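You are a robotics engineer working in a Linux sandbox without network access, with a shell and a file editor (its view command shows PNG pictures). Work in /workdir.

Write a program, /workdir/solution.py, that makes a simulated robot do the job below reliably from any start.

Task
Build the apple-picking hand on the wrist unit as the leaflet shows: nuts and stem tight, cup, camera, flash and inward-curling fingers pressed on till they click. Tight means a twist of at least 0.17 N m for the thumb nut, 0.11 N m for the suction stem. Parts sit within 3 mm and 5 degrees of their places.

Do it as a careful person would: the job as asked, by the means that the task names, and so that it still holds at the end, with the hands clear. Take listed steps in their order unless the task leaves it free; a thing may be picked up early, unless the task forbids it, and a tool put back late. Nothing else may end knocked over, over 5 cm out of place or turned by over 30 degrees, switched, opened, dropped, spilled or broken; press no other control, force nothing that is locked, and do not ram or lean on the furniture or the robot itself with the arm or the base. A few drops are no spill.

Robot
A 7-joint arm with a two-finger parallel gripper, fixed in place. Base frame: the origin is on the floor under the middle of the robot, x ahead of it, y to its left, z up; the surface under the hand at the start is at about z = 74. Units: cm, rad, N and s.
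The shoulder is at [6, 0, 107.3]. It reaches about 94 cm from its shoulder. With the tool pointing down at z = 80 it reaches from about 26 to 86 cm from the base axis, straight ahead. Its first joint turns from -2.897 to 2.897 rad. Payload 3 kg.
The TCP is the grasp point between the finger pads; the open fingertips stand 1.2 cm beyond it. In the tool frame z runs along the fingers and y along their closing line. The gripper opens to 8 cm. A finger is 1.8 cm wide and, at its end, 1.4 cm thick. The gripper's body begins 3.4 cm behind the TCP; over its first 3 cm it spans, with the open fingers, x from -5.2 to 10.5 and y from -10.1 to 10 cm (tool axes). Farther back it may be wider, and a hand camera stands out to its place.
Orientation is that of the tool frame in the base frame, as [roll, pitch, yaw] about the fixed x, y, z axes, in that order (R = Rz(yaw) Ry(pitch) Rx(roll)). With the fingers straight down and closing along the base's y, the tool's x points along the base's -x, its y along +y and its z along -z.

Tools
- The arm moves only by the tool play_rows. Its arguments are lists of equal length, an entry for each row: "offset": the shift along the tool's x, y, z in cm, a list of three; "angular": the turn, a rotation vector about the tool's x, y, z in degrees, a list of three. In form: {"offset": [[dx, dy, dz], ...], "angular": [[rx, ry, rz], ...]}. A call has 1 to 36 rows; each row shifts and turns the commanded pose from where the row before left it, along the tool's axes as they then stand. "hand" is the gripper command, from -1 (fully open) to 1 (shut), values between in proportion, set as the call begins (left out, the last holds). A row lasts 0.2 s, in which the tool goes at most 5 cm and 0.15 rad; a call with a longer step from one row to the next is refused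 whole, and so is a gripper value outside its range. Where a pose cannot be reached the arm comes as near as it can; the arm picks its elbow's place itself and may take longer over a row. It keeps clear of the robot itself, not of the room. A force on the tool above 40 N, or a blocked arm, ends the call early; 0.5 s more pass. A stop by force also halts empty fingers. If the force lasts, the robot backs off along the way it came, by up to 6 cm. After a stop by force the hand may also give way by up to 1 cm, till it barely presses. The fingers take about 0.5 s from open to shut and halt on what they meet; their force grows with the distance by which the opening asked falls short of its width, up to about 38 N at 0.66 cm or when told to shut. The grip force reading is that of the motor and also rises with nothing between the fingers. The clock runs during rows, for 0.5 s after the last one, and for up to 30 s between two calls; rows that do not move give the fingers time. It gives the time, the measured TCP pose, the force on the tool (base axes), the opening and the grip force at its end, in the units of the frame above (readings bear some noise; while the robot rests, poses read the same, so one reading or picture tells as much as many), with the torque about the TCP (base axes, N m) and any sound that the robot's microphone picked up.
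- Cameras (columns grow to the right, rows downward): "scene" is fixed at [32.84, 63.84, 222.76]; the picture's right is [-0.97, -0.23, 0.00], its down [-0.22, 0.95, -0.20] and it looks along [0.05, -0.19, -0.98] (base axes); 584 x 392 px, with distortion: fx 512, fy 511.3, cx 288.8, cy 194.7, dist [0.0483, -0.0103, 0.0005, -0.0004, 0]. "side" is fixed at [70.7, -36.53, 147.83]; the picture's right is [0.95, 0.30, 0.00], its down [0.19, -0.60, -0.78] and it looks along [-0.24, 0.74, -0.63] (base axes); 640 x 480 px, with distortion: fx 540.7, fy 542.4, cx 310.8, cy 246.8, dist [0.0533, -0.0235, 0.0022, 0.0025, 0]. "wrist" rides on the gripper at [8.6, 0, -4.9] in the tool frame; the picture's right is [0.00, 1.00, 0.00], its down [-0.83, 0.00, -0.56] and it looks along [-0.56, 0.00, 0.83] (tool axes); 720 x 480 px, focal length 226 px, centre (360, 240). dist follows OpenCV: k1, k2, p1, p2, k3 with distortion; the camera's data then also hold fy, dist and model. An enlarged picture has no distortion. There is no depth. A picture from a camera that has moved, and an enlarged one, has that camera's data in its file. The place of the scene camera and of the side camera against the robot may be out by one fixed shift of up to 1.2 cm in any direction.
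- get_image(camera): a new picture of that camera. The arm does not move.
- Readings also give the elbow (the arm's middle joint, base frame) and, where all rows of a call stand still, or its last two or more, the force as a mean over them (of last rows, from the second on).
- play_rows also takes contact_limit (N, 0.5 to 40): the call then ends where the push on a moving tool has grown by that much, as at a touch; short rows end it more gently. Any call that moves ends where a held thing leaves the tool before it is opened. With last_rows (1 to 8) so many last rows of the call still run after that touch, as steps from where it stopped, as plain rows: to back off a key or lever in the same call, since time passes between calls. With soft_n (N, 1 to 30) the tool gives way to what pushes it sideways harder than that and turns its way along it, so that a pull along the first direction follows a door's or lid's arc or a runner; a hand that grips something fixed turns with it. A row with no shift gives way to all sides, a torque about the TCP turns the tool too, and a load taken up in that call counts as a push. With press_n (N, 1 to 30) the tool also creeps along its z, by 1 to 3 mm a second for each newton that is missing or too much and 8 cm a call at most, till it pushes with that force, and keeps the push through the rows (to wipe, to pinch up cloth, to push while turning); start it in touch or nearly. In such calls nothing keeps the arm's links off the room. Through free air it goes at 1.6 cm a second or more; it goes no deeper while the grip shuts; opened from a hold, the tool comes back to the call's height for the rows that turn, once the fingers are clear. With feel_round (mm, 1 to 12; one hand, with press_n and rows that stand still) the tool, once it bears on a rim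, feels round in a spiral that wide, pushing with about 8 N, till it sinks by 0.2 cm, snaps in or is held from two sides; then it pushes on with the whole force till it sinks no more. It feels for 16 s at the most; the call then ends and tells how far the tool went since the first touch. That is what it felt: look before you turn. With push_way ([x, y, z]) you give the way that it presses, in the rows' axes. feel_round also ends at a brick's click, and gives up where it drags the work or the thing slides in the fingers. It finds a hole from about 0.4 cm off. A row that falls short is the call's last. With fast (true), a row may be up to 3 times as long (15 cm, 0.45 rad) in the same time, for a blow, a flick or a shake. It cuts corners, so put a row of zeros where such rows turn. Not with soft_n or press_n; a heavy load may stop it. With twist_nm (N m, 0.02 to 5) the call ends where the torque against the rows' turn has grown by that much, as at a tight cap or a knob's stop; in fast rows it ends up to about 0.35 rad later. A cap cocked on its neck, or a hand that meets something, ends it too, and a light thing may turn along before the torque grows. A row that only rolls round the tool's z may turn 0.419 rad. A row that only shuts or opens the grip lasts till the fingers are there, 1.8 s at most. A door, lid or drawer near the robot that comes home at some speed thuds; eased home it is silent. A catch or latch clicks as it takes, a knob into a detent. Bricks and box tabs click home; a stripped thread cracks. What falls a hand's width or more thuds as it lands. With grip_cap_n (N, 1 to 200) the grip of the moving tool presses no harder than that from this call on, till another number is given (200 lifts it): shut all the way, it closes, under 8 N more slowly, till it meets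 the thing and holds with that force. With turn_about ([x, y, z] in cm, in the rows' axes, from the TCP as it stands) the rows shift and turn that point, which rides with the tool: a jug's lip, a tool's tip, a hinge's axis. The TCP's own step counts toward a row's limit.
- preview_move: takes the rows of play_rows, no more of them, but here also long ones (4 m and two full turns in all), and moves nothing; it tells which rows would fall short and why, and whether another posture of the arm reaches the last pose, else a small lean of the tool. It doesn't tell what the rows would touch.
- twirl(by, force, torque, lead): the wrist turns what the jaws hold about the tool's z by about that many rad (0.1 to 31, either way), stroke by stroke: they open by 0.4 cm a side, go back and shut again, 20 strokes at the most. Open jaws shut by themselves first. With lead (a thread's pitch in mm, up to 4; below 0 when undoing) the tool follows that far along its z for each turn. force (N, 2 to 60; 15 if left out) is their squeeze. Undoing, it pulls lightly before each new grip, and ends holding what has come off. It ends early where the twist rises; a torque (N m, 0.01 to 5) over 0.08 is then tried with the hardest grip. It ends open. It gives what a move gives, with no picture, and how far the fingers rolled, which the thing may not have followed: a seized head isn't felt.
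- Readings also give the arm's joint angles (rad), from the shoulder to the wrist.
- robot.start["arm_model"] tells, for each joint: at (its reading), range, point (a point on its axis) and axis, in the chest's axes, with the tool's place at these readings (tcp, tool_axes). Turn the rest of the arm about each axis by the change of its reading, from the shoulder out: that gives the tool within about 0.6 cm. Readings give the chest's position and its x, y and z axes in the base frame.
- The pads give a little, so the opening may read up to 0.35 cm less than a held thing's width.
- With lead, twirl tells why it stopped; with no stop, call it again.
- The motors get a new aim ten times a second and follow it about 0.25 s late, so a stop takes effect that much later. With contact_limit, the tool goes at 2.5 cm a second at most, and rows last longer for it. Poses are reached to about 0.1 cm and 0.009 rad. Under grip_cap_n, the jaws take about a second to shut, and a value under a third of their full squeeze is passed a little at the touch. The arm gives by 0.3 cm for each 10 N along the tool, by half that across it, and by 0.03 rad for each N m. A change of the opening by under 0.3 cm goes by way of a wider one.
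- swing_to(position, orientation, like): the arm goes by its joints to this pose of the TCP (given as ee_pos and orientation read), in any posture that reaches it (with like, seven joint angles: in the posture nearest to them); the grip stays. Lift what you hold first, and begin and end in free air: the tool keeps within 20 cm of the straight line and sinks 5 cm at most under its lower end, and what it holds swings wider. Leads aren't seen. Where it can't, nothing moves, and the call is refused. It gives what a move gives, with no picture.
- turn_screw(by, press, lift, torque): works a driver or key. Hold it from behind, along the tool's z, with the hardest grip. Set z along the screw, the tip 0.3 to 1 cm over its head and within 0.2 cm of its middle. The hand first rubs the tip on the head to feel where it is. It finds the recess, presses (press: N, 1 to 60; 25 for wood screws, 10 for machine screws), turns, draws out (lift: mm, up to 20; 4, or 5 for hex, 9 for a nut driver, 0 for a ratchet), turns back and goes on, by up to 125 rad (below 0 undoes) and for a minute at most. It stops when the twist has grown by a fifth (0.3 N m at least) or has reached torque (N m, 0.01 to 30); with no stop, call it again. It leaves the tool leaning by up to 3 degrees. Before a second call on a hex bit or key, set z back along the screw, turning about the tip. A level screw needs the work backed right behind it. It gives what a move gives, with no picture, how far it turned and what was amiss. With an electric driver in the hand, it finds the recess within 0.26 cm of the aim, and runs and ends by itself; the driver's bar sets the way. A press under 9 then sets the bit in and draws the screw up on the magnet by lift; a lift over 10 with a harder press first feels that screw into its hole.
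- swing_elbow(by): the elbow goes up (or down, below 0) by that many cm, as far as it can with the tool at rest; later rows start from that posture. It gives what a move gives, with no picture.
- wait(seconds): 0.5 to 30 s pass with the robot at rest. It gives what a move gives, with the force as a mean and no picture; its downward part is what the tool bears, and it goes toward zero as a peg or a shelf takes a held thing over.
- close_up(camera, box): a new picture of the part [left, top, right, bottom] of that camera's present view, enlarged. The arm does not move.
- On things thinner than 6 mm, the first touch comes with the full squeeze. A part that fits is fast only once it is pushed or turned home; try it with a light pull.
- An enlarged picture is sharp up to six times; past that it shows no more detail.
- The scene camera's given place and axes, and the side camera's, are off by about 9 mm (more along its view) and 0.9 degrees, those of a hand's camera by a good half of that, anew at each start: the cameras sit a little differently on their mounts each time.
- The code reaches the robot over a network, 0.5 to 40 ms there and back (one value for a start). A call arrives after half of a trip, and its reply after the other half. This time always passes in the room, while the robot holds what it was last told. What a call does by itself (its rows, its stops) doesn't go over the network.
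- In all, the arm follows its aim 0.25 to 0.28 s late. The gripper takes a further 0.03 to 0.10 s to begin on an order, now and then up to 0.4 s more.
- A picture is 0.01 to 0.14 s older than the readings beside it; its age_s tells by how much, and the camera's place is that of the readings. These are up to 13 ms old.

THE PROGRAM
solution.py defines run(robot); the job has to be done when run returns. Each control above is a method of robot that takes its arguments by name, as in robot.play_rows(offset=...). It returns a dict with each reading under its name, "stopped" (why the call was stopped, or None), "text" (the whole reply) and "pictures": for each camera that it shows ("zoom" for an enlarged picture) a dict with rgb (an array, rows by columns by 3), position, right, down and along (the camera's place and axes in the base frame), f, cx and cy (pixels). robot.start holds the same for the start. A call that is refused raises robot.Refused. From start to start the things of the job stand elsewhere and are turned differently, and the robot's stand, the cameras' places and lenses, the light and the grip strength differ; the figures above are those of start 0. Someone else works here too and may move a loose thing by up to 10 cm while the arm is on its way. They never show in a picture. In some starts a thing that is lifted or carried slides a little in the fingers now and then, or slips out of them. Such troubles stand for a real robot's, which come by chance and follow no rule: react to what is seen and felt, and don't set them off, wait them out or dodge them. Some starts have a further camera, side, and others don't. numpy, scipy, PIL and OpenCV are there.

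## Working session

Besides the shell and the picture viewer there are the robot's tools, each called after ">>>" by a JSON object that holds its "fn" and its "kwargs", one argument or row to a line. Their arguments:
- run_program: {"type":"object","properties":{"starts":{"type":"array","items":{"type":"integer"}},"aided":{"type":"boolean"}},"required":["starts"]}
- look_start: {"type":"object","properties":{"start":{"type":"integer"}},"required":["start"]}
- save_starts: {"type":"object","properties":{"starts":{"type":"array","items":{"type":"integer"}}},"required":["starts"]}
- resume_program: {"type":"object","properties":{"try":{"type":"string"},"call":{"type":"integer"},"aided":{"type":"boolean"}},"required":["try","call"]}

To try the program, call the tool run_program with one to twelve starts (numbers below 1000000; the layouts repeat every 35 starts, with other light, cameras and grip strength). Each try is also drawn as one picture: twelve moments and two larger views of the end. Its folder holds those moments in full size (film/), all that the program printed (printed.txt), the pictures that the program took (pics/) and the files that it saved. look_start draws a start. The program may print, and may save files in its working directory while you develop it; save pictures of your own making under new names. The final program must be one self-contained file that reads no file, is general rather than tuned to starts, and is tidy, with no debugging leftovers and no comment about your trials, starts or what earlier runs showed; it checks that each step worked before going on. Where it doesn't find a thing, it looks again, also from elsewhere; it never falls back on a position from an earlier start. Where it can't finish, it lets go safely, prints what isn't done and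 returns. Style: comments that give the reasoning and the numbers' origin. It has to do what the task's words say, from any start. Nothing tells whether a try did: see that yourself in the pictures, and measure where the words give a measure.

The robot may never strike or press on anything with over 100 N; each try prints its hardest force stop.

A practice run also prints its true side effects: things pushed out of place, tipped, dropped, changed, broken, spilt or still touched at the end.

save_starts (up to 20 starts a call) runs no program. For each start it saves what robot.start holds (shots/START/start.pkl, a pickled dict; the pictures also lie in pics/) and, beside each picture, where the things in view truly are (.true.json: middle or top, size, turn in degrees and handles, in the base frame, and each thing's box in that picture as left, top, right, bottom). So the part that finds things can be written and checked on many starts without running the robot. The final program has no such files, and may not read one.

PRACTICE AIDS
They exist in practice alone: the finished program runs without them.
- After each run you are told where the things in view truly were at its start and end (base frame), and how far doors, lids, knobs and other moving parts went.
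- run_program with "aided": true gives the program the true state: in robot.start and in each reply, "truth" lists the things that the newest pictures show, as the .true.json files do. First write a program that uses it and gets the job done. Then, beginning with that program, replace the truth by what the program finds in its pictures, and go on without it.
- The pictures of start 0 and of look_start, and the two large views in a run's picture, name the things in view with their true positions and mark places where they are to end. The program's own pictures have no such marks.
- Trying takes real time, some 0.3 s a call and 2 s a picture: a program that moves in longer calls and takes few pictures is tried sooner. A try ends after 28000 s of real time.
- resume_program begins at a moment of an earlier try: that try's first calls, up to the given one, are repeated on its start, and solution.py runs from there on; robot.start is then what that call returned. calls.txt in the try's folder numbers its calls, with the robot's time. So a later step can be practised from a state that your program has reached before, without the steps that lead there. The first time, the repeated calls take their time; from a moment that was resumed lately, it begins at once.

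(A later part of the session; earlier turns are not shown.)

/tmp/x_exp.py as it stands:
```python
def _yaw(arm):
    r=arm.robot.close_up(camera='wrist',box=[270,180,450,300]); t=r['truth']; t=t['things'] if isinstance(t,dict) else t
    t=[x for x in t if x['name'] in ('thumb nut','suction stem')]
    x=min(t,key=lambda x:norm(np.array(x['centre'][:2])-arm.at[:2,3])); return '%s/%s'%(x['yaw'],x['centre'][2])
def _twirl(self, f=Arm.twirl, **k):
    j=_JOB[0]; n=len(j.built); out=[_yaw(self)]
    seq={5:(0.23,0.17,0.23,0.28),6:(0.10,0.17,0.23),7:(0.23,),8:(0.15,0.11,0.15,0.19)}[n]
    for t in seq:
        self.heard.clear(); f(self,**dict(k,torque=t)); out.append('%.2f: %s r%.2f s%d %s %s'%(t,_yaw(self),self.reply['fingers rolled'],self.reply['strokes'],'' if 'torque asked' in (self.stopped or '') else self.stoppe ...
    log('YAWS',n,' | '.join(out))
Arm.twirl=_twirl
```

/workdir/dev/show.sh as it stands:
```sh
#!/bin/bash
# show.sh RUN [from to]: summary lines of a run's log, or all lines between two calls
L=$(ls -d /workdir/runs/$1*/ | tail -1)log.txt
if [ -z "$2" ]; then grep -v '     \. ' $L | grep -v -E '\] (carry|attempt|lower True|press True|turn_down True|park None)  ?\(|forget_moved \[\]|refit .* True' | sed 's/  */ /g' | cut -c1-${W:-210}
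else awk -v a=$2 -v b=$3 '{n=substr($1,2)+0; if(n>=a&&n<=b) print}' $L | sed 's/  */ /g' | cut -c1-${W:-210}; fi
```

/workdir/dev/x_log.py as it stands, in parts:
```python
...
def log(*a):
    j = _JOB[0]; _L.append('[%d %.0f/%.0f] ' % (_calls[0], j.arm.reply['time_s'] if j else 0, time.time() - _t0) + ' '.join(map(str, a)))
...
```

```bash
cd /workdir; cat dev/dbg.py dev/ed.py dev/build.py; dev/show.sh 015_start15 0 330 | grep -v -E 'hold|refit|forget' | sed -n '1,20p'; dev/show.sh 015_start15 115 330 | cut -c1-200 | awk 'NR<25 || NR>185'
```

```text
import sys, json, pickle, time, glob, os
sys.path.insert(0,'/workdir/dev')
from lib import *
np.set_printoptions(precision=2,suppress=True,linewidth=200)
def overlay(views,things,out,cols=3,w=640,classes=False,crop=None):
    ims=[]
    for v in views:
        im=np.clip(v.tone**2-10,0,255).astype(np.uint8)[...,::-1].copy()
        if classes: im=np.array([[200,200,200],[40,40,40],[0,0,255],[0,200,255],[150,200,0],[255,60,0],[0,110,60]],np.uint8)[v.classes]
        for t in things:
            s=t.kind.shape; i=s.edges_from(apply(inv(t.pose),v.eye)); P=apply(t.pose,s.edge[i])
            if len(P)==0: continue
            P=P[v.shows(P,[o for o in things if o is not t])]
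            for u in v.pixels(P[::max(1,int(25/v.scale(t.middle)))]): cv2.circle(im,(int(round(u[0]*16)),int(round(u[1]*16))),10,(255,0,255),-1,cv2.LINE_AA,4)
        if crop is not None:
            c=np.clip(v.pixels(crop[0]),crop[1],v.size-crop[1]).astype(int); im=im[c[1]-crop[1]:c[1]+crop[1],c[0]-crop[1]:c[0]+crop[1]]
        ims.append(cv2.resize(im,(w,w*im.shape[0]//im.shape[1]),interpolation=cv2.INTER_AREA))
    if out is None: return ims
    sheet(ims,out,cols)
def sheet(ims,out,cols):
    while len(ims)%cols: ims.append(ims[0]*0)
    cv2.imwrite(out,np.vstack([np.hstack(ims[r:r+cols]) for r in range(0,len(ims),cols)]))
def truth(i):
    d={}
    for f in glob.glob(f'/workdir/shots/{i}/pics/*.true.json'):
        t=json.load(open(f))
        for x in (t if isinstance(t,list) else t['things']):
            c=x.get('centre',x.get('middle',x.get('top')))
            d[(x['name'],tuple(c))]=x
    return list(d.values())
def yaw_of(T): return np.degrees(np.arctan2(T[1,0],T[0,0]))
A,B,C,D,E,P,G=['/workdir/dev/src/'+n+'.py' for n in 'a_geometry b_shapes c_vision d_arm e_scene f_plan g_job'.split()]
def sub(f,a,b):
    s=open(f).read(); assert s.count(a)==1,(f,a,s.count(a)); open(f,'w').write(s.replace(a,b))
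def between(f,a,b,new):
    s=open(f).read(); assert s.count(a)==1,(f,a,s.count(a)); i=s.index(a); j=s.index(b,i+1); open(f,'w').write(s[:i]+new+s[j:])
"""build.py [extra files...]: concatenates dev/src into dev/lib.py; with --solution also into solution.py"""
import glob, sys
text=''.join(open(f).read() for f in sorted(glob.glob('/workdir/dev/src/*.py')))
open('/workdir/dev/lib.py','w').write(text)
if '--solution' in sys.argv:
    extra=''.join(open(f).read() for f in sys.argv[1:] if f.endswith('.py'))
    open('/workdir/solution.py','w').write((text+extra).rstrip('\n')+'\n')
[1 0/21] . play offs=18 hand=-1.0 -> [27.8 -4.39 28.66] y-90.0 t20.0 F [1. 0.6 1.1] Tz 0.00 w 8.00 q7 -0.57 
[4 13/30] . play offs=9 hand=-1.0 -> [-5.84 -4.7 28.11] y-90.0 t20.1 F [-0.7 -0.5 -0.1] Tz -0.02 w 8.00 q7 -0.07 
[8 17/40] . play offs=9 hand=-1.0 -> [-39.04 -6.46 28.53] y-90.0 t20.0 F [ 0.2 -0.2 -1.4] Tz -0.03 w 8.00 q7 0.41 
[11 20/49] . play offs=12 hand=-1.0 -> [-0.19 -4.33 20.38] y-90.0 t20.1 F [ 0.1 -0.3 -0.1] Tz 0.03 w 8.00 q7 -0.29 
[14 24/59] . play offs=24 hand=-1.0 -> [-0.1 3.32 20.47] y90.1 t20.0 F [-1.3 -0.9 0.5] Tz 0.03 w 8.00 q7 -3.17 
[17 30/68] . play offs=9 hand=-1.0 -> [-27.94 4.61 28.48] y89.9 t19.9 F [-0.2 0.1 0. ] Tz 0.02 w 8.00 q7 -2.64 
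[20 33/75] . play offs=9 hand=-1.0 -> [ 6.04 4.28 28.57] y87.1 t20.0 F [ 0.5 -0.5 0.5] Tz -0.02 w 8.00 q7 -3.27 
[24 36/86] . play offs=9 hand=-1.0 -> [39.32 4.09 28.54] y57.4 t20.0 F [ 0.1 -0.9 0.2] Tz 0.01 w 8.00 q7 -3.30 
[26 40/444] discover least 0.58 board [27.52 8.47 0. ] y-179.9 t0.0 0.73; mb nut [32.79 -4.08 0. ] y90.0 t0.0 0.87; mb nut [14.5 17.83 0. ] y90.0 t0.0 0.85; mb nut [ 27.66 -18.54 0. ] y90.0 t0.0 0.84; on cup [-
[26 40/454] discover least 0.47 h head [ 15.77 -14.65 0. ] y90.0 t0.0 0.77 (4s)
[26 40/454] survey unit [72.98 -5. 74.02] -89.99 mount [-0.03 0.47 -0.37] [-8.41 -8.85 -0.53] missing [] (122s)
[26 40/458] next_plan == drive gear from [-15.18 -6.67 0. ] y90.0 t0.0 grasp [0. 0. 2.] lean 0/0 cost 1.3+0.1+0.9 open 5.3 laden 1 to [0. 0. 6.2] y120.0 t0.0 (1s)
[27 40/484] . play offs=16 hand=-0.32 -> [-15.21 -6.61 13.45] y-0.0 t0.2 F [ 0.1 -0.8 0.1] Tz 0.01 w 5.30 q7 -1.52 
[29 74/489] . play offs=2 cont=5 -> [-15.18 -6.71 5.85] y-0.0 t0.2 F [0.4 0.2 0.8] Tz -0.03 w 5.30 q7 -1.57 
[31 77/493] . play offs=1 cont=5 -> [-15.21 -6.66 4.73] y-0.0 t0.2 F [0.3 0.1 0. ] Tz -0.01 w 5.30 q7 -1.57 
[32 79/495] . play offs=1 cont=5 -> [-15.12 -6.63 3.26] y-0.0 t0.2 F [ 0.4 -0.1 0.2] Tz 0.02 w 5.30 q7 -1.57 
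[33 80/496] . play offs=1 cont=5 -> [-15.17 -6.61 1.99] y-0.0 t0.3 F [0.5 0.4 0.4] Tz -0.01 w 5.30 q7 -1.58 
[34 82/498] . play offs=4 grip=200 hand=1.0 -> [-15.17 -6.62 1.99] y-0.0 t0.3 F [-0.14 0.04 0.12] Tz 0.01 w 3.63 q7 -1.58 
[36 83/504] . play offs=1 cont=5 -> [-15.13 -6.59 6. ] y-0.0 t0.3 F [-1.5 0.4 -0.6] Tz 0.02 w 3.63 q7 -1.56 
[36 86/504] take vs plan [-0.07 0.02 -0.01] [0. 0. 0.] bias [0.03 0. 0.01] [ 0. 6.45 -0. ] 0.66/1.0 0.66/1.0 0.68/1.0 (1s)
[115 265/1101] . play offs=1 cont=5 -> [ 0.03 0.36 13.8 ] y-90.4 t15.0 F [ 0.5 0.7 -0.7] Tz 0.01 w 2.76 q7 -0.27 
[116 265/1103] . play offs=1 cont=5 -> [ 0.04 0.38 13.34] y-90.4 t15.0 F [-0.1 -0.4 0.1] Tz 0.01 w 2.76 q7 -0.27 
[117 266/1112] . play offs=26 cont=4 -> [0.02 0.45 9.71] y-90.4 t15.1 F [0.2 0.8 2.3] Tz 0.01 w 2.76 q7 -0.27 
[117 272/1112] lower True (0s)
[118 272/1114] . play offs=1 -> [0.02 0.43 9.71] y-90.4 t15.1 F [ 0.1 -0.6 -0.1] Tz 0.03 w 2.76 q7 -0.27 
[119 273/1116] . play offs=4 hand=0.12 -> [0.02 0.43 9.71] y-90.3 t15.1 F [-0.12 -0.27 0.11] Tz -0.01 w 3.54 q7 -0.27 
[120 274/1118] . play offs=1 cont=5 -> [-0.01 0.4 13.67] y-90.4 t15.1 F [ 0.1 -0.1 -0.1] Tz 0.01 w 3.54 q7 -0.27 
[121 276/1120] measure three-armed cover h=0.08 [-0.01 0.04 7.45] y149.7 t0.0 d=[0.04 0.01 0. ] 0.89/0.9 (0s)
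[121 276/1120] attempt (5s)
[121 276/1122] next_plan == thumb nut from [14.5 17.83 0. ] y90.0 t0.0 grasp [-0.3 0. 2.32] lean 30/30 cost 0.2+4.0+2.4 open 4.0 laden 1 to [4.16 2.4 8.63] y150.0 t0.0 (2s)
[122 276/1126] . play offs=7 hand=-0.01 -> [14.57 15.64 13.81] y-90.1 t29.9 F [0.2 1.2 0.7] Tz 0.02 w 4.05 q7 -0.65 
[123 281/1128] forget_moved [] 0.88/1.0 0.74/1.0 0.53/0.1 (0s)
[124 281/1132] . play offs=2 cont=5 -> [14.56 15.65 5.73] y-90.0 t30.0 F [-0.1 0.1 0.3] Tz -0.02 w 4.05 q7 -0.69 
[125 284/1134] refit thumb nut True [0.05 0.03 0. ] 0.0 0.76/1.0
[126 284/1135] . play offs=1 cont=5 -> [14.41 16.25 4.53] y-90.0 t29.9 F [ 0.7 0.4 -0.3] Tz 0.02 w 4.05 q7 -0.66 
[127 286/1136] . play offs=1 cont=5 -> [14.48 16.79 3.55] y-89.8 t30.0 F [-0.5 -1.1 0.1] Tz -0.01 w 4.05 q7 -0.63 
[128 287/1138] . play offs=1 cont=5 -> [14.44 17.54 2.37] y-89.8 t30.0 F [-1. -0.9 0.3] Tz -0.04 w 4.05 q7 -0.58 
[129 288/1141] . play offs=4 grip=200 hand=1.0 -> [14.44 17.52 2.32] y-89.8 t30.0 F [ 0.06 0.08 -0.29] Tz 0.01 w 2.35 q7 -0.58 
[131 289/1147] . play offs=1 cont=5 -> [14.3 17.52 6.14] y-89.8 t30.0 F [ 0.6 0.3 -0.8] Tz 0.00 w 2.35 q7 -0.60 
[131 292/1147] take vs plan [-0.08 -0.05 0.04] [-0. -0. 0.] bias [ 0.44 0. -0.36] [ 0. 0.59 -0. ] 0.70/1.0 0.79/1.0 (1s)
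[132 292/1150] . play offs=4 -> [14.28 17.43 15.07] y-89.8 t30.0 F [ 0.4 0.8 -0.1] Tz -0.02 w 2.35 q7 -0.58 
[133 294/1155] . play offs=9 -> [ 4.66 2.14 14.74] y-29.8 t29.9 F [-0.6 0.6 0.7] Tz -0.02 w 2.35 q7 -1.80 
[134 296/1157] . play offs=1 cont=5 -> [ 4.62 2.15 13.14] y-30.0 t29.9 F [-0.7 -0.6 1.3] Tz 0.01 w 2.35 q7 -1.82 
[135 297/1159] hold thumb nut foot [-0.07 -0. 0.03] turn [-0. -0.28 -0. ] 0.79/1.0 0.79/1.0
[295 502/1566] . wait seco=0.5 -> [ 4.08 2.47 10.59] y144.1 t0.4 F [ 3.68 -0.57 0.25] Tz 0.08 w 2.32 q7 1.64 
[296 502/1568] . wait seco=0.5 -> [ 4.08 2.47 10.59] y144.1 t0.5 F [3.89 0.31 0.56] Tz 0.09 w 2.32 q7 1.64 
[297 502/1571] . wait seco=0.5 -> [ 4.08 2.47 10.59] y144.1 t0.5 F [4.11 0.14 0.4 ] Tz 0.10 w 2.32 q7 1.64 
[298 502/1573] . play offs=1 -> [ 4.11 2.46 10.59] y141.1 t0.2 F [ 0.2 -1.8 0.7] Tz 0.32 w 2.33 q7 1.69 
[299 507/1575] . wait seco=0.5 -> [ 4.11 2.46 10.59] y140.8 t0.2 F [-0.86 -0.73 0.58] Tz 0.14 w 2.33 q7 1.70 
[300 507/1577] . wait seco=0.5 -> [ 4.11 2.46 10.59] y140.8 t0.3 F [-0.9 -0.74 0.44] Tz 0.14 w 2.33 q7 1.70 
[301 507/1580] . wait seco=0.5 -> [ 4.11 2.46 10.59] y140.8 t0.2 F [-1. -0.52 0.5 ] Tz 0.19 w 2.33 q7 1.70 
[302 507/1582] . wait seco=0.5 -> [ 4.11 2.46 10.59] y140.8 t0.2 F [-0.91 -0.68 0.33] Tz 0.22 w 2.33 q7 1.70 
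[303 507/1585] . play offs=1 -> [ 4.09 2.47 10.59] y137.9 t0.3 F [ 2.3 0.6 -0.2] Tz 0.32 w 2.38 q7 1.74 
[304 512/1587] . wait seco=0.5 -> [ 4.09 2.47 10.59] y137.5 t0.2 F [ 3.17 -0.05 -0.12] Tz 0.14 w 2.38 q7 1.75 
[305 512/1590] . wait seco=0.5 -> [ 4.09 2.47 10.6 ] y137.4 t0.2 F [3.47 0.27 0.08] Tz 0.08 w 2.38 q7 1.75 
[306 512/1592] . wait seco=0.5 -> [ 4.09 2.47 10.6 ] y137.4 t0.2 F [3.28 0.24 0.31] Tz 0.05 w 2.38 q7 1.75 
[307 512/1595] . wait seco=0.5 -> [ 4.1 2.47 10.6 ] y137.3 t0.2 F [3.65 0.37 0.28] Tz 0.06 w 2.38 q7 1.75 
[308 512/1596] . play offs=1 -> [ 4.15 2.42 10.59] y134.0 t0.2 F [1.6 0.2 1. ] Tz 0.26 w 2.39 q7 1.80 
[309 516/1599] . wait seco=0.5 -> [ 4.15 2.42 10.59] y133.8 t0.3 F [ 3.23 -0.01 0.22] Tz 0.20 w 2.39 q7 1.81 
[310 516/1601] . wait seco=0.5 -> [ 4.15 2.42 10.59] y133.8 t0.3 F [3. 0.44 0.37] Tz 0.13 w 2.39 q7 1.81 
[311 516/1603] . wait seco=0.5 -> [ 4.16 2.42 10.59] y133.7 t0.3 F [3.08 0.07 0.44] Tz 0.05 w 2.39 q7 1.81 
[312 516/1605] . wait seco=0.5 -> [ 4.16 2.42 10.59] y133.7 t0.3 F [3.72 0.11 0.33] Tz 0.08 w 2.39 q7 1.81 
[313 516/1606] . play offs=1 -> [ 4.16 2.41 10.59] y130.8 t0.2 F [ 1.6 -0.7 -0.3] Tz 0.18 w 2.42 q7 1.86 
[314 521/1607] . play offs=1 -> [ 4.17 2.4 10.59] y127.3 t0.2 F [ 1.3 -1.2 1.6] Tz 0.17 w 2.41 q7 1.91 
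[314 522/1607] tighten 0.18750000000000003 (1s)
[315 522/1609] . play offs=4 hand=0.19 -> [ 4.17 2.4 10.59] y127.3 t0.2 F [ 0.14 -0.08 0.07] Tz 0.00 w 3.23 q7 1.91 
[316 524/1611] . play offs=1 cont=5 -> [ 4.14 2.29 14.56] y126.8 t0.2 F [0.3 1.1 0. ] Tz 0.01 w 3.23 q7 1.94 
[316 526/1611] turn_down False (1s)
[317 526/1613] measure thumb nut h=-0.02 [4.15 2.43 8.03] y149.4 t0.0 d=[0.03 0.01 0. ] 0.82/1.0 (0s)
[318 526/1614] . play offs=6 hand=0.19 -> [ 4.08 2.3 13.56] y110.3 t0.2 F [-0.4 -0.1 0.6] Tz 0.04 w 3.23 q7 2.07 
[319 528/1615] . play offs=3 cont=5 -> [ 4.1 2.3 13.55] y109.7 t0.2 F [1.1 0.4 0.9] Tz 0.00 w 3.23 q7 2.07 
[320 528/1615] . play offs=4 cont=5 -> [ 4.09 2.3 13.56] y109.8 t0.2 F [ 0.3 -0.3 0.1] Tz 0.02 w 3.23 q7 2.07 
[321 529/1616] . play offs=4 cont=5 -> [ 4.09 2.3 13.56] y109.8 t0.2 F [-0.4 0.2 -0.8] Tz -0.01 w 3.23 q7 2.07 
[321 530/1616] turn_down TROUBLE stopped while coming down: the arm falls short
[321 530/1616] attempt TROUBLE stopped while coming down: the arm falls short
[321 530/1618] next_plan == thumb nut from [4.15 2.43 8.03] y149.4 t0.0 grasp [0. 0. 1.8] lean 0/0 cost 0.0+1.1+0.1 open 4.0 laden 1 to [4.16 2.4 8.63] y165.0 t0.0 (1s)
[322 530/1620] . play offs=17 hand=-0.01 -> [ 4.09 2.3 13.56] y109.8 t0.2 F [0.6 0. 0.1] Tz -0.01 w 4.00 q7 2.07 
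[323 532/1622] forget_moved [] 0.73/1.0 0.69/0.6 0.53/0.2 0.00/0.0 0.66/0.1 0.72/0.8 0.81/0.9 (0s)
[324 532/1623] . play offs=16 cont=5 -> [ 4.09 2.3 13.56] y109.8 t0.2 F [-0.7 0.2 0.1] Tz -0.02 w 4.00 q7 2.07 
[325 533/1625] refit thumb nut True [ 0.01 -0.02 0. ] 0.0 0.80/1.0
[326 533/1626] . play offs=16 cont=5 -> [ 4.09 2.3 13.56] y109.8 t0.2 F [ 0.3 0. -0.2] Tz 0.02 w 4.00 q7 2.07 
[327 534/1626] . play offs=21 cont=5 -> [ 4.09 2.3 13.56] y109.8 t0.2 F [ 1.3 -0.4 0.3] Tz 0.01 w 4.00 q7 2.07 
[328 535/1630] . play offs=21 cont=5 -> [4.18 2.57 9.39] y-117.0 t0.3 F [0.3 0.8 0.4] Tz 0.01 w 4.01 q7 -0.24 STOP stopped in row 19: contact 
[329 539/1631] . play offs=4 hand=-0.01 -> [4.2 2.58 9.4 ] y-117.0 t0.2 F [-0.08 -0.01 0.22] Tz 0.02 w 4.00 q7 -0.24 
[330 541/1633] . play offs=13 -> [ 4.29 2.44 13.82] y-15.2 t0.1 F [-0.8 -0.1 -0.6] Tz 0.00 w 4.00 q7 -2.00 
[330 544/1633] take TROUBLE stopped while reaching in: stopped in row 19: the force on the tool changed by as much as was asked; the commanded pose now lies on the row's line, as far along as the tool
[330 544/1633] attempt TROUBLE stopped while reaching in: stopped in row 19: the force on the tool changed by as much as was asked; the commanded pose now lies on the row's line, as far along as the t
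[330 544/1635] next_plan == thumb nut from [4.17 2.43 8.03] y164.4 t0.0 grasp [0. 0. 1.8] lean 0/0 cost 0.0+1.1+0.1 open 4.0 laden 1 to [4.16 2.4 8.63] y75.0 t0.0 (1s)
```

```bash
cd /workdir; ls runs/015_start15 runs/015_start15/* | head -40; grep -m3 discover runs/015_start15/log.txt | cut -c1-1200
```

```text
runs/015_start15/calls.txt
runs/015_start15/dev.pkl
runs/015_start15/film.png
runs/015_start15/log.txt
runs/015_start15/printed.txt
runs/015_start15/solution.py

runs/015_start15:
calls.txt
dev.pkl
film
film.png
log.txt
pics
printed.txt
solution.py

runs/015_start15/film:
00_0s.png
01_79s.png
02_158s.png
03_272s.png
04_416s.png
05_570s.png
06_869s.png
07_1193s.png
08_1474s.png
09_1675s.png
10_2073s.png
11_2391s.png

runs/015_start15/pics:
000_scene.json
000_scene.png
000_side.json
000_side.png
000_wrist.json
000_wrist.png
003_zoom.json
003_zoom.png
[26 40/444] discover least 0.58  board [27.52  8.47  0.  ] y-179.9 t0.0 0.73; mb nut [32.79 -4.08  0.  ] y90.0 t0.0 0.87; mb nut [14.5  17.83  0.  ] y90.0 t0.0 0.85; mb nut [ 27.66 -18.54   0.  ] y90.0 t0.0 0.84; on cup [-22.41  -5.19   0.  ] y90.0 t0.0 0.82; camera [ -7.46 -12.6    0.  ] y91.3 t0.0 0.82; n stem [-12.89  -0.48   0.  ] y90.0 t0.0 0.79;  block [-19.4  -20.67   0.  ] y-140.2 t0.0 0.79;  block [-40.7  -13.57   0.  ] y137.8 t0.0 0.76;  block [ 2.43 17.19  0.  ] y22.2 t0.0 0.74; e gear [-15.18  -6.67   0.  ] y90.0 t0.0 0.72;  cover [-17.87  12.76   0.  ] y84.7 t0.0 0.79; finger [-4.2  12.18  0.  ] y5.9 t0.0 0.76; finger [12.21 -8.89  0.  ] y103.5 t0.0 0.79; finger [19.61 -4.49  0.  ] y-34.8 t0.0 0.75 (87s)
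[26 40/454] discover least 0.47 h head [ 15.77 -14.65   0.  ] y90.0 t0.0 0.77 (4s)
[1078 1593/3280] discover least 0.58  (1s)
```

```bash
cd /workdir; sed -n 1,4p runs/015_start15/calls.txt | cut -c1-400; dev/show.sh 015_start15 140 300 | grep -v wait | cut -c1-150 | sed 's/. play //' | awk '{print}' | head -90
```

```text
1 13.2 s play_rows
2 13.3 s close_up
3 13.5 s close_up
4 16.8 s play_rows
[140 302/1168] offs=1 -> [ 4.4 2.16 11.65] y-30.1 t29.5 F [ 0.4 -0.5 0.5] Tz 0.01 w 2.35 q7 -1.83 
[141 302/1172] offs=7 cont=8 -> [ 4.47 2.28 10.99] y-30.2 t29.6 F [ 4.7 -1. -0.5] Tz -0.03 w 2.35 q7 -1.84 STOP stopped in row 7: contact 
[141 304/1172] lower True (0s)
[142 304/1173] offs=1 -> [ 4.47 2.28 10.99] y-30.2 t29.6 F [ 5.7 -1.6 -0.7] Tz -0.02 w 2.35 q7 -1.84 
[143 305/1175] offs=4 hand=-0.01 -> [ 4.47 2.28 10.99] y-30.1 t29.6 F [ 0.3 -0.29 0.27] Tz 0.02 w 4.05 q7 -1.84 
[144 307/1177] offs=1 cont=5 -> [ 6.16 1.12 14.29] y-30.3 t29.9 F [-0.5 0.1 0. ] Tz 0.01 w 4.05 q7 -1.83 
[145 309/1179] measure thumb nut h=0.63 [4.15 2.38 8.66] y151.5 t0.0 d=[-0.02 0. 0.63] 0.39/1.0 0.76/1.0 (0s)
[146 309/1182] offs=17 hand=0.19 -> [ 4.12 2.33 13.61] y91.4 t0.3 F [ 0.4 -0.1 0.9] Tz 0.02 w 3.24 q7 -3.28 
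[147 313/1183] offs=1 cont=5 -> [ 4.11 2.32 12.97] y91.3 t0.5 F [-0.7 0. -0.1] Tz -0.02 w 3.24 q7 -3.27 
[148 314/1184] offs=1 cont=5 -> [ 4.13 2.31 12.24] y91.3 t0.4 F [ 0.5 0.4 -0.2] Tz 0.03 w 3.24 q7 -3.27 
[149 315/1185] offs=1 cont=5 -> [ 4.1 2.34 11.45] y91.3 t0.3 F [-1.1 -0.5 0.1] Tz 0.01 w 3.24 q7 -3.28 
[150 316/1187] offs=5 grip=8 hand=1.0 -> [ 4.15 2.36 11.49] y91.7 t0.3 F [ 0. -0.24 0.03] Tz 0.04 w 2.45 q7 -3.29 
[151 318/1195] offs=13 twis=0.06 -> [ 4.2 2.4 11.43] y152.3 t0.1 F [-4.6 0.2 2.4] Tz -0.04 w 2.34 q7 1.50 
[152 322/1199] offs=15 hand=0.19 -> [ 4.17 2.45 11.43] y79.5 t0.3 F [-0.2 0.4 0.3] Tz -0.03 w 3.23 q7 -3.09 
[153 326/1202] offs=5 grip=8 hand=1.0 -> [ 4.16 2.45 11.42] y79.5 t0.3 F [-0.01 0.01 0.27] Tz 0.00 w 2.34 q7 -3.09 
[154 328/1209] offs=13 twis=0.06 -> [ 4.14 2.44 11.35] y151.2 t0.3 F [-1.3 0.3 0.8] Tz 0.02 w 2.34 q7 1.52 
[155 331/1213] offs=15 hand=0.19 -> [ 4.19 2.49 11.27] y79.5 t0.2 F [-0.2 0.3 -0.9] Tz -0.04 w 3.26 q7 -3.09 
[156 335/1217] offs=5 grip=8 hand=1.0 -> [ 4.18 2.49 11.26] y79.5 t0.2 F [0.1 0.07 0.08] Tz 0.01 w 2.35 q7 -3.10 
[157 337/1224] offs=13 twis=0.06 -> [ 4.09 2.46 11.2 ] y151.1 t0.2 F [ 0.2 -1.2 1.5] Tz -0.03 w 2.35 q7 1.52 
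[158 341/1228] offs=15 hand=0.19 -> [ 4.04 2.52 11.12] y79.7 t0.2 F [0.1 0.7 0.3] Tz 0.00 w 3.23 q7 -3.09 
[159 344/1231] offs=5 grip=8 hand=1.0 -> [ 4.18 2.47 11.14] y79.2 t0.1 F [-0.32 -0.24 -0.05] Tz 0.03 w 2.35 q7 -3.09 
[160 347/1239] offs=13 twis=0.06 -> [ 4.13 2.44 11.08] y151.2 t0.0 F [-1. -0.3 2.4] Tz -0.04 w 2.35 q7 1.52 
[161 350/1243] offs=15 hand=0.19 -> [ 4.16 2.38 10.92] y79.5 t0.2 F [-0.5 -0.2 0.2] Tz -0.04 w 3.26 q7 -3.10 
[162 354/1247] offs=5 grip=8 hand=1.0 -> [ 4.15 2.42 10.97] y79.5 t0.2 F [-0.17 -0.22 -0.01] Tz 0.01 w 2.36 q7 -3.10 
[163 356/1256] offs=13 twis=0.06 -> [ 4.13 2.43 10.91] y150.5 t0.3 F [-0.7 0.8 -0.5] Tz 0.00 w 2.36 q7 1.53 
[164 359/1260] offs=15 hand=0.19 -> [ 4.16 2.51 10.92] y79.6 t0.1 F [0.7 0.1 0.2] Tz -0.07 w 3.25 q7 -3.09 
[165 363/1266] offs=5 grip=8 hand=1.0 -> [ 4.17 2.5 10.9 ] y79.3 t0.0 F [ 1.13 -1.11 -0.08] Tz 0.04 w 2.36 q7 -3.08 
[166 365/1277] offs=13 twis=0.06 -> [ 4.11 2.45 10.81] y151.7 t0.2 F [-2. 1.9 2.9] Tz 0.02 w 2.36 q7 1.51 
[167 368/1282] offs=15 hand=0.19 -> [ 4.12 2.52 10.78] y79.7 t0.1 F [-0.1 -0.7 0.2] Tz -0.01 w 3.25 q7 -3.09 
[168 372/1288] offs=5 grip=8 hand=1.0 -> [ 4.19 2.49 10.77] y79.2 t0.2 F [-0.2 -0.48 -0.1 ] Tz 0.02 w 2.35 q7 -3.09 
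[169 375/1300] offs=13 twis=0.06 -> [ 4.13 2.46 10.67] y151.3 t0.2 F [-1.6 1.8 2.9] Tz -0.03 w 2.34 q7 1.51 
[170 378/1304] offs=15 hand=0.19 -> [ 4.13 2.48 10.64] y79.4 t0.2 F [-0.3 0.3 0. ] Tz -0.01 w 3.27 q7 -3.09 
[171 382/1309] offs=5 grip=8 hand=1.0 -> [ 4.18 2.48 10.64] y79.0 t0.1 F [-0.09 -0.23 -0.06] Tz 0.01 w 2.35 q7 -3.09 
[172 384/1315] offs=13 twis=0.06 -> [ 4.16 2.44 10.56] y-67.9 t0.3 F [0.2 1.5 0.4] Tz -0.01 w 2.36 q7 -0.76 STOP stopped in row 9: the torque g
[173 386/1316] offs=3 hand=0.19 -> [ 4.17 2.44 10.57] y-68.0 t0.3 F [ 0.06 0.3 -0.19] Tz -0.05 w 3.26 q7 -0.76 
[174 388/1320] offs=5 grip=200 hand=1.0 -> [ 4.17 2.43 10.57] y-68.0 t0.3 F [-0.36 0.27 0.33] Tz 0.04 w 2.34 q7 -0.76 
[175 390/1321] offs=1 -> [ 4.17 2.43 10.57] y-71.3 t0.4 F [ 4. -1.1 0. ] Tz 0.05 w 2.34 q7 -0.70 
[176 390/1324] offs=1 -> [ 4.17 2.43 10.56] y-74.8 t0.4 F [ 1.2 -0.5 0. ] Tz 0.10 w 2.34 q7 -0.65 
[177 391/1326] offs=1 -> [ 4.17 2.43 10.56] y-78.3 t0.4 F [ 1.7 -1.3 0.4] Tz 0.04 w 2.34 q7 -0.59 
[178 392/1328] offs=1 -> [ 4.17 2.43 10.56] y-81.7 t0.4 F [-1.1 1.5 0.2] Tz 0.18 w 2.34 q7 -0.54 
[179 393/1330] offs=1 -> [ 4.17 2.43 10.56] y-84.9 t0.4 F [ 0.7 0.6 -0.6] Tz 0.21 w 2.34 q7 -0.50 
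[184 394/1342] offs=1 -> [ 4.17 2.42 10.56] y-88.2 t0.4 F [ 3.3 -0.2 -0.3] Tz 0.22 w 2.34 q7 -0.44 
[189 398/1354] offs=1 -> [ 4.17 2.41 10.57] y-91.4 t0.6 F [ 2.1 -0.2 -0.4] Tz 0.23 w 2.34 q7 -0.39 
[194 403/1369] offs=1 -> [ 4.17 2.41 10.57] y-95.2 t0.3 F [ 0.2 -0.3 0.2] Tz 0.19 w 2.34 q7 -0.33 
[195 409/1371] offs=1 -> [ 4.17 2.4 10.57] y-98.5 t0.3 F [ 0.7 0.3 -2.6] Tz 0.20 w 2.34 q7 -0.27 
[200 410/1384] offs=1 -> [ 4.17 2.41 10.57] y-101.8 t0.2 F [-1. 0.9 -0.9] Tz 0.29 w 2.34 q7 -0.22 
[205 414/1397] offs=1 -> [ 4.17 2.41 10.58] y-105.0 t0.1 F [ 0.3 -0.5 -2.4] Tz 0.47 w 2.35 q7 -0.17 
[210 419/1409] offs=1 -> [ 4.16 2.39 10.6 ] y-108.7 t0.1 F [ 2.4 0.3 -2.2] Tz 0.27 w 2.35 q7 -0.11 
[215 424/1418] offs=1 -> [ 4.16 2.39 10.61] y-112.3 t0.4 F [ 2.2 1.3 -0.4] Tz 0.26 w 2.40 q7 -0.05 
[220 429/1426] offs=1 -> [ 4.15 2.37 10.63] y-115.8 t0.4 F [-0.1 0.9 1.4] Tz 0.20 w 2.44 q7 0.01 
[225 434/1436] offs=1 -> [ 4.15 2.38 10.65] y-119.4 t0.5 F [-0.1 0.7 0.1] Tz 0.17 w 2.45 q7 0.07 
[226 439/1437] offs=1 -> [ 4.15 2.38 10.66] y-122.7 t0.4 F [0.6 1.1 1. ] Tz 0.19 w 2.44 q7 0.12 
[227 440/1440] offs=1 -> [ 4.16 2.41 10.67] y-126.6 t0.4 F [ 1.1 -0.9 1. ] Tz 0.13 w 2.42 q7 0.18 
[228 441/1441] offs=1 -> [ 4.15 2.39 10.66] y-129.7 t0.3 F [-0.5 -1.5 2.1] Tz 0.11 w 2.40 q7 0.23 
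[229 442/1443] offs=1 -> [ 4.15 2.39 10.65] y-133.3 t0.4 F [-0.6 -1.2 2.4] Tz 0.11 w 2.39 q7 0.29 
[230 443/1444] offs=1 -> [ 4.15 2.4 10.64] y-136.9 t0.4 F [ 0.1 -1.2 3.5] Tz 0.04 w 2.37 q7 0.34 
[231 443/1446] offs=1 -> [ 4.17 2.41 10.64] y-140.1 t0.4 F [ 0.6 -0.6 3.5] Tz 0.09 w 2.33 q7 0.39 
[232 444/1447] offs=1 -> [ 4.18 2.42 10.63] y-143.1 t0.3 F [ 0.4 -0.2 2.1] Tz 0.36 w 2.33 q7 0.44 
[237 445/1457] offs=1 -> [ 4.15 2.4 10.62] y-146.5 t0.3 F [ 0.8 -2.3 2.2] Tz 0.22 w 2.36 q7 0.50 
[242 450/1465] offs=1 -> [ 4.12 2.39 10.6 ] y-150.0 t0.2 F [0.3 0.7 0.3] Tz 0.33 w 2.38 q7 0.56 
[247 455/1474] offs=1 -> [ 4.15 2.41 10.6 ] y-153.7 t0.1 F [0.4 0.3 0.2] Tz 0.22 w 2.38 q7 0.62 
[252 460/1482] offs=1 -> [ 4.13 2.4 10.6 ] y-157.0 t0.1 F [ 0.3 -0.2 0. ] Tz 0.23 w 2.39 q7 0.67 
[257 464/1491] offs=1 -> [ 4.13 2.4 10.6 ] y-160.6 t0.1 F [ 0. -0.1 0.4] Tz 0.14 w 2.43 q7 0.73 
[258 469/1492] offs=1 -> [ 4.12 2.4 10.6 ] y-163.9 t0.1 F [-0.1 0.3 -0.5] Tz 0.12 w 2.43 q7 0.79 
[259 470/1493] offs=1 -> [ 4.08 2.4 10.6 ] y-167.9 t0.2 F [ 3.5 1.5 -0.3] Tz 0.10 w 2.43 q7 0.85 
[260 471/1495] offs=1 -> [ 4.16 2.38 10.61] y-171.0 t0.4 F [0.9 1.1 0.3] Tz -0.04 w 2.38 q7 0.90 
[261 472/1496] offs=1 -> [ 4.17 2.38 10.62] y-174.8 t0.4 F [4.2 1.1 0.1] Tz 0.02 w 2.34 q7 0.96 
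[262 472/1498] offs=1 -> [ 4.16 2.39 10.61] y-177.8 t0.4 F [4.8 1.5 0.4] Tz 0.23 w 2.34 q7 1.01 
[267 473/1509] offs=1 -> [ 4.15 2.39 10.61] y179.3 t0.5 F [ 3.7 1.3 -0.8] Tz 0.47 w 2.34 q7 1.05 
[272 478/1521] offs=1 -> [ 4.13 2.39 10.62] y175.4 t0.5 F [3.6 0.9 0.2] Tz 0.31 w 2.36 q7 1.11 
[277 483/1531] offs=1 -> [ 4.2 2.39 10.61] y171.9 t0.2 F [ 1.8 0.6 -0.3] Tz 0.29 w 2.37 q7 1.18 
[282 488/1540] offs=1 -> [ 4.16 2.39 10.61] y168.3 t0.1 F [ 2.5 -1.9 -0.3] Tz 0.23 w 2.43 q7 1.24 
[287 492/1551] offs=1 -> [ 4.05 2.45 10.6 ] y165.0 t0.1 F [ 1.1 -0.5 -0.3] Tz 0.14 w 2.43 q7 1.29 
[288 497/1552] offs=1 -> [ 4.12 2.42 10.6 ] y161.4 t0.2 F [-1.1 0.3 1.5] Tz 0.14 w 2.41 q7 1.35 
[289 498/1554] offs=1 -> [ 4.13 2.41 10.6 ] y157.9 t0.2 F [ 0.6 -0.5 -1.1] Tz 0.16 w 2.40 q7 1.41 
[290 499/1556] offs=1 -> [ 4.15 2.4 10.6 ] y154.6 t0.1 F [-1.6 -0.1 -0.6] Tz 0.02 w 2.41 q7 1.46 
[291 500/1557] offs=1 -> [ 4.17 2.39 10.6 ] y150.9 t0.1 F [-0.1 0. -1. ] Tz 0.04 w 2.36 q7 1.52 
[292 500/1559] offs=1 -> [ 4.11 2.42 10.59] y147.5 t0.1 F [ 3.4 -0.3 -0.2] Tz -0.03 w 2.33 q7 1.58 
[293 501/1561] offs=1 -> [ 4.07 2.47 10.59] y144.3 t0.1 F [ 1.2 -1.6 -0.8] Tz 0.29 w 2.33 q7 1.64 
[298 502/1573] offs=1 -> [ 4.11 2.46 10.59] y141.1 t0.2 F [ 0.2 -1.8 0.7] Tz 0.32 w 2.33 q7 1.69 
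```

```bash
cd /workdir; cat > dev/tw.py <<'E'
import re,sys,glob
for run in sys.argv[1:]:
    L=open(sorted(glob.glob(f'/workdir/runs/{run}*/log.txt'))[-1]).read().splitlines()
    out=[]; on=False
    for l in L:
        if 'offs=5' in l and 'grip=200' in l: on=True; out=[]; continue
        if on and '] tighten' in l:
            print(run,l.split(']')[1][:16],' '.join(out)[:int(330)]); on=False
        if on:
            m=re.search(r'Tz (-?[\d.]+)',l)
            if not m: continue
            v=int(round(float(m[1])*100))
            if ' wait ' in l: 
                w.append(v)
                if len(w)==4: out[-1]+='(%d)'%round(sum(w)/4)
            else: out.append(str(v)); w=[]
E
python3 dev/tw.py 015_start15 015_start3 015_start10 015_start13 015_start16 015_start17; grep -h -o 'finger_force[^,]*' runs/015_start15/printed.txt | head -2; cat runs/015_start15/printed.txt | tail -5 | cut -c1-300
```

```text
015_start15  tighten 0.18750 5 10 4 18 21(-2) 22(7) 23(8) 19 20(10) 29(12) 47(11) 27(19) 26(16) 20(8) 17 19 13 11 11 4 9 36(15) 22(14) 33(5) 22(8) 23(8) 14 12 10 -4 2 23(12) 47(17) 31(19) 29(10) 23(10) 14 14 16 2 4 -3 29(9) 32(17) 32(8) 26(12) 18 17
015_start15  tighten 0.1625  8 9 11 12 16(11) 16(10) 20(16)
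015_start3  tighten 0.21 (1 9 5 16 18 14 15 15 33(6) 37(14) 39(14) 38(15) 38(16) 32(20) 22(12) 24(9) 15 13 20(5) 12 2 2 29(12) 22(21) 23(12) 21(17) 23(12) 19 18 15 12 8 14 27(10) 26(17) 23(12) 29(13) 20(6) 13 18 -8 12 3 15 38(16) 27(15) 28(14) 22(11) 23(9) 20(5) 16 13 8 2
015_start3  tighten 0.21 (1 3 9 8 13 9 16 23(8) 25(8) 28(10) 34(18) 43(3) 33(20) 37(14) 30(12) 23(13) 22(11) 16 15 14 11 3 14 23(7) 31(21) 30(17) 29(14) 27(10) 14 16 8 0 0 -3 39(10) 34(19) 33(14) 25(13) 23(6) 21(5) 16 12 10 6 4 38(12) 26(14) 24(8) 21(12) 11 23(1)
015_start3  tighten 0.17250 10 12 19(17)
015_start10  tighten 0.215 ( 6 12 11 21(4) 15 6 2 19 26(2) 27(7) 34(4) 41(12) 34(17) 38(22)
015_start10  tighten 0.2525  13 8 16 18 25(5) 17 30(4) 29(6) 24(11) 33(12) 45(13) 46(19) 46(15) 39(14) 40(14) 27(11) 27(6) 29(6) 25(-5) 14 9 6 38(10) 48(25)
015_start10  tighten 0.2475  7 5 16 17 18 22(2) 23(3) 34(2) 39(13) 24(14) 38(18) 52(13) 48(25)
015_start10  tighten 0.1775  11 15(18)
015_start13  tighten 0.21750 6 10 14 15 20(2) 20(2) 16 27(5) 35(7) 23(13) 45(6) 24(11) 42(17) 47(22)
015_start13  tighten 0.215 ( 7 1 10 12 13 17 26(6) 24(5) 24(6) 24(5) 28(-2) 24(17) 39(13) 46(22)
015_start13  tighten 0.25 (0 1 11 19 12 13 30(8) 10 36(9) 33(12) 38(17) 44(19) 56(25)
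015_start13  tighten 0.17 (0 12 14(8) 20(9) 17(13) 16(17)
015_start16  tighten 0.23249 8 -4 12 16 18 25(16) 17 37(23)
015_start16  tighten 0.28500 11 8 18 15 19 29(20) 29(28)
015_start16  tighten 0.1575  11 15(10) 15(10) 12 18(12) 14(12) 16(11) 15(16)
015_start17  tighten 0.235 ( 1 8 12 18 19 14 18 23(4) 32(10) 41(12) 26(9) 25(8) 20(1) 16 9 13 40(12) 33(17) 47(16) 50(13) 47(24)
015_start17  tighten 0.35250 8 18 19 15 11 32(6) 24(7) 15 18 10 11 34(4) 34(10) 32(11) 42(19) 43(19) 41(21) 47(11) 55(35)
015_start17  tighten 0.22500 12 17 20(6) 19 23(8) 12 18 10 6 15 35(14) 36(10) 30(16) 36(8) 52(14) 53(22)
015_start17  tighten 0.15 (0 9 16(15)
curved finger: stopped while rising: stopped in row 2: the held thing left the tool; the commanded pose is now the measured one
curved finger: stopped while travelling: stopped in row 2: the held thing left the tool; the commanded pose is now the measured one
curved finger: a curved finger had to be found again
The hand is built.
robot 2391 s, real 5431 s, cpu 1624 s, 1531 calls, 317 pictures
```

```bash
cd /workdir; grep -l YAWS runs/*/log.txt; grep -c YAWS runs/014_start*/log.txt; grep -A12 'YAWS' runs/014_start4/solution.py | head -40; dev/show.sh 014_start4 0 2000 | grep -n -E 'YAWS' | head -30 | cut -c1-200
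```

```text
runs/014_start11/log.txt
runs/014_start19/log.txt
runs/014_start2/log.txt
runs/014_start4/log.txt
runs/014_start11/log.txt:4
runs/014_start19/log.txt:5
runs/014_start2/log.txt:4
runs/014_start4/log.txt:7
    log('YAWS',n,' | '.join(out))
Arm.twirl=_twirl
239:[220 485/1266] YAWS 5 -148.0/83.3 | 0.23: -168.0/83.3 r6.00 s6 None | 0.17: -168.0/83.3 r0.04 s2 | 0.23: -170.0/83.3 r6.00 s4 None | 0.28: -171.0/83.3 r3.86 s4 
300:[279 629/1527] YAWS 6 -121.0/83.3 | 0.10: -140.0/83.3 r0.21 s2 | 0.17: -152.0/83.3 r0.02 s2 | 0.23: -156.0/83.3 r0.04 s2 
365:[340 778/1776] YAWS 7 -106.0/83.3 | 0.23: -124.0/83.3 r6.00 s4 None 
377:[352 806/1821] YAWS 7 -123.0/83.3 | 0.23: -124.0/83.3 r0.98 s2 
428:[401 951/2034] YAWS 8 21.0/85.3 | 0.15: 16.0/85.3 r0.04 s2 | 0.11: 16.0/85.3 r0.04 s2 | 0.15: 12.0/85.3 r1.01 s2 | 0.19: 12.0/85.3 r4.01 s3 
443:[419 1057/2162] YAWS 8 13.0/85.3 | 0.15: 9.0/85.3 r5.55 s4 | 0.11: 9.0/85.3 r0.02 s2 | 0.15: 9.0/85.3 r0.04 s2 | 0.19: 9.0/85.3 r6.00 s5 None 
458:[437 1142/2274] YAWS 8 10.0/85.3 | 0.15: 10.0/85.3 r0.04 s2 | 0.11: 10.0/85.3 r0.04 s2 | 0.15: 10.0/85.3 r0.04 s2 | 0.19: 8.0/85.3 r6.00 s4 None 
```

```bash
cd /workdir; grep -h 'YAWS' runs/014_start{11,19,2}/log.txt | cut -c1-220; sed -n '/^def _twirl/,/^Arm.twirl/p' runs/014_start4/solution.py; sed -n '/    def twirl/,/^$/p' runs/014_start4/solution.py | head -30; cat dev/x_exp.py | head -60
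```

```text
[282 613/1314] YAWS 5 157.0/83.3 | 0.23: 135.0/83.3 r1.10 s2   | 0.17: 131.0/83.3 r2.85 s4   | 0.23: 131.0/83.3 r2.86 s6   | 0.28: 127.0/83.3 r2.76 s5  
[347 765/1582] YAWS 6 -11.0/83.3 | 0.10: -18.0/83.3 r0.02 s2   | 0.17: -25.0/83.3 r0.02 s2   | 0.23: -32.0/83.3 r0.02 s2  
[439 960/1891] YAWS 7 -52.0/83.3 | 0.23: -73.0/83.3 r0.19 s2  
[488 1081/2080] YAWS 8 -171.0/85.3 | 0.15: -178.0/85.3 r0.02 s2   | 0.11: 179.0/85.3 r0.02 s2   | 0.15: 177.0/85.3 r0.02 s2   | 0.19: 177.0/85.3 r0.02 s2  
[230 492/1168] YAWS 5 -59.0/83.3 | 0.23: -93.0/83.3 r4.40 s5   | 0.17: -93.0/83.3 r0.02 s2   | 0.23: -95.0/83.3 r6.00 s3 None  | 0.28: -97.0/83.3 r6.00 s3 None 
[249 622/1386] YAWS 5 -97.0/83.3 | 0.23: -98.0/83.3 r6.00 s3 None  | 0.17: -98.0/83.3 r3.53 s6   | 0.23: -98.0/83.3 r2.36 s4   | 0.28: -99.0/83.3 r4.19 s4  
[308 767/1628] YAWS 6 -83.0/83.3 | 0.10: -93.0/83.3 r0.04 s2   | 0.17: -107.0/83.3 r0.30 s2   | 0.23: -114.0/83.3 r0.02 s2  
[363 891/1819] YAWS 7 88.0/83.3 | 0.23: 57.0/83.3 r0.37 s2  
[419 1025/2016] YAWS 8 -73.0/85.3 | 0.15: -78.0/85.3 r0.02 s2   | 0.11: -76.0/85.3 r0.02 s2   | 0.15: -83.0/85.3 r0.02 s2   | 0.19: -91.0/85.3 r0.37 s2  
[228 473/1057] YAWS 5 -75.0/83.3 | 0.23: -102.0/83.3 r1.19 s2   | 0.17: -103.0/83.3 r0.00 s2   | 0.23: -106.0/83.3 r2.76 s5   | 0.28: -109.0/83.3 r5.34 s4  
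[291 622/1305] YAWS 6 174.0/83.3 | 0.10: 172.0/83.3 r0.04 s2   | 0.17: 163.0/83.3 r0.02 s2   | 0.23: 157.0/83.3 r0.02 s2  
[350 748/1529] YAWS 7 84.0/83.3 | 0.23: 68.0/83.3 r0.02 s2  
[399 872/1706] YAWS 8 -66.0/85.3 | 0.15: -78.0/85.3 r0.04 s2   | 0.11: -78.0/85.3 r0.00 s2   | 0.15: -81.0/85.3 r0.28 s2   | 0.19: -81.0/85.3 r0.63 s2  
def _twirl(self, f=Arm.twirl, **k):
    j=_JOB[0]; n=len(j.built); out=[_yaw(self)]
    seq={5:(0.23,0.17,0.23,0.28),6:(0.10,0.17,0.23),7:(0.23,),8:(0.15,0.11,0.15,0.19)}[n]
    for t in seq:
        self.heard.clear(); f(self,**dict(k,torque=t)); out.append('%.2f: %s r%.2f s%d %s %s'%(t,_yaw(self),self.reply['fingers rolled'],self.reply['strokes'],'' if 'torque asked' in (self.stopped or '') else self.stopped,''.join(self.heard)))
    log('YAWS',n,' | '.join(out))
Arm.twirl=_twirl
    def twirl(self, **options):
        self._read(self._call(self.robot.twirl, **options))
        self.aim = self.at

import pickle
MODEL=%r
def run(robot):
    robot.start=dict(robot.start,arm_model=MODEL); arm=Arm(robot); out=[]
    print(robot.start['text'][-700:])
    arm.rest(5,opening=0.0,grip_cap_n=200); q0=arm.last_joint; a0=arm.at
    for k in range(34):
        arm.roll(0.04 if k<16 else 0.09); t=[arm.reply['wrist_torque'][2]]+[robot.wait(seconds=0.5)['wrist_torque'][2] for _ in range(3)]
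        out.append('%%.2f:%%.3f%%s'%%(rotvec(a0[:3,:3].T@arm.at[:3,:3])[2],np.mean(t),''.join(arm.heard)))
        if arm.heard or arm.stopped: break
    print(' '.join(out))
    arm.rest(4,opening=4.0); arm.move(shifted(arm.aim,10*Z)); base=arm.aim; rng=np.random.default_rng(0); rec=[]
    arm._relaxed=lambda: arm.at[:3,3]
    def go(T):
        arm._read(robot.play_rows(**arm._rows([T]))); arm.aim=T; rec.append((T,arm.at,arm.reply['joint angles']))
    for k in range(14):
        d=np.r_[rng.normal(size=2)*(0.3 if k%%2 else 0),1.0]; B=base@pose(yaw=-0.2*k)
        for s in (2.0,1.0,0.5,0.2,0.0): go(shifted(B,s*d))
    pickle.dump(rec,open('rec.pkl','wb'))
```

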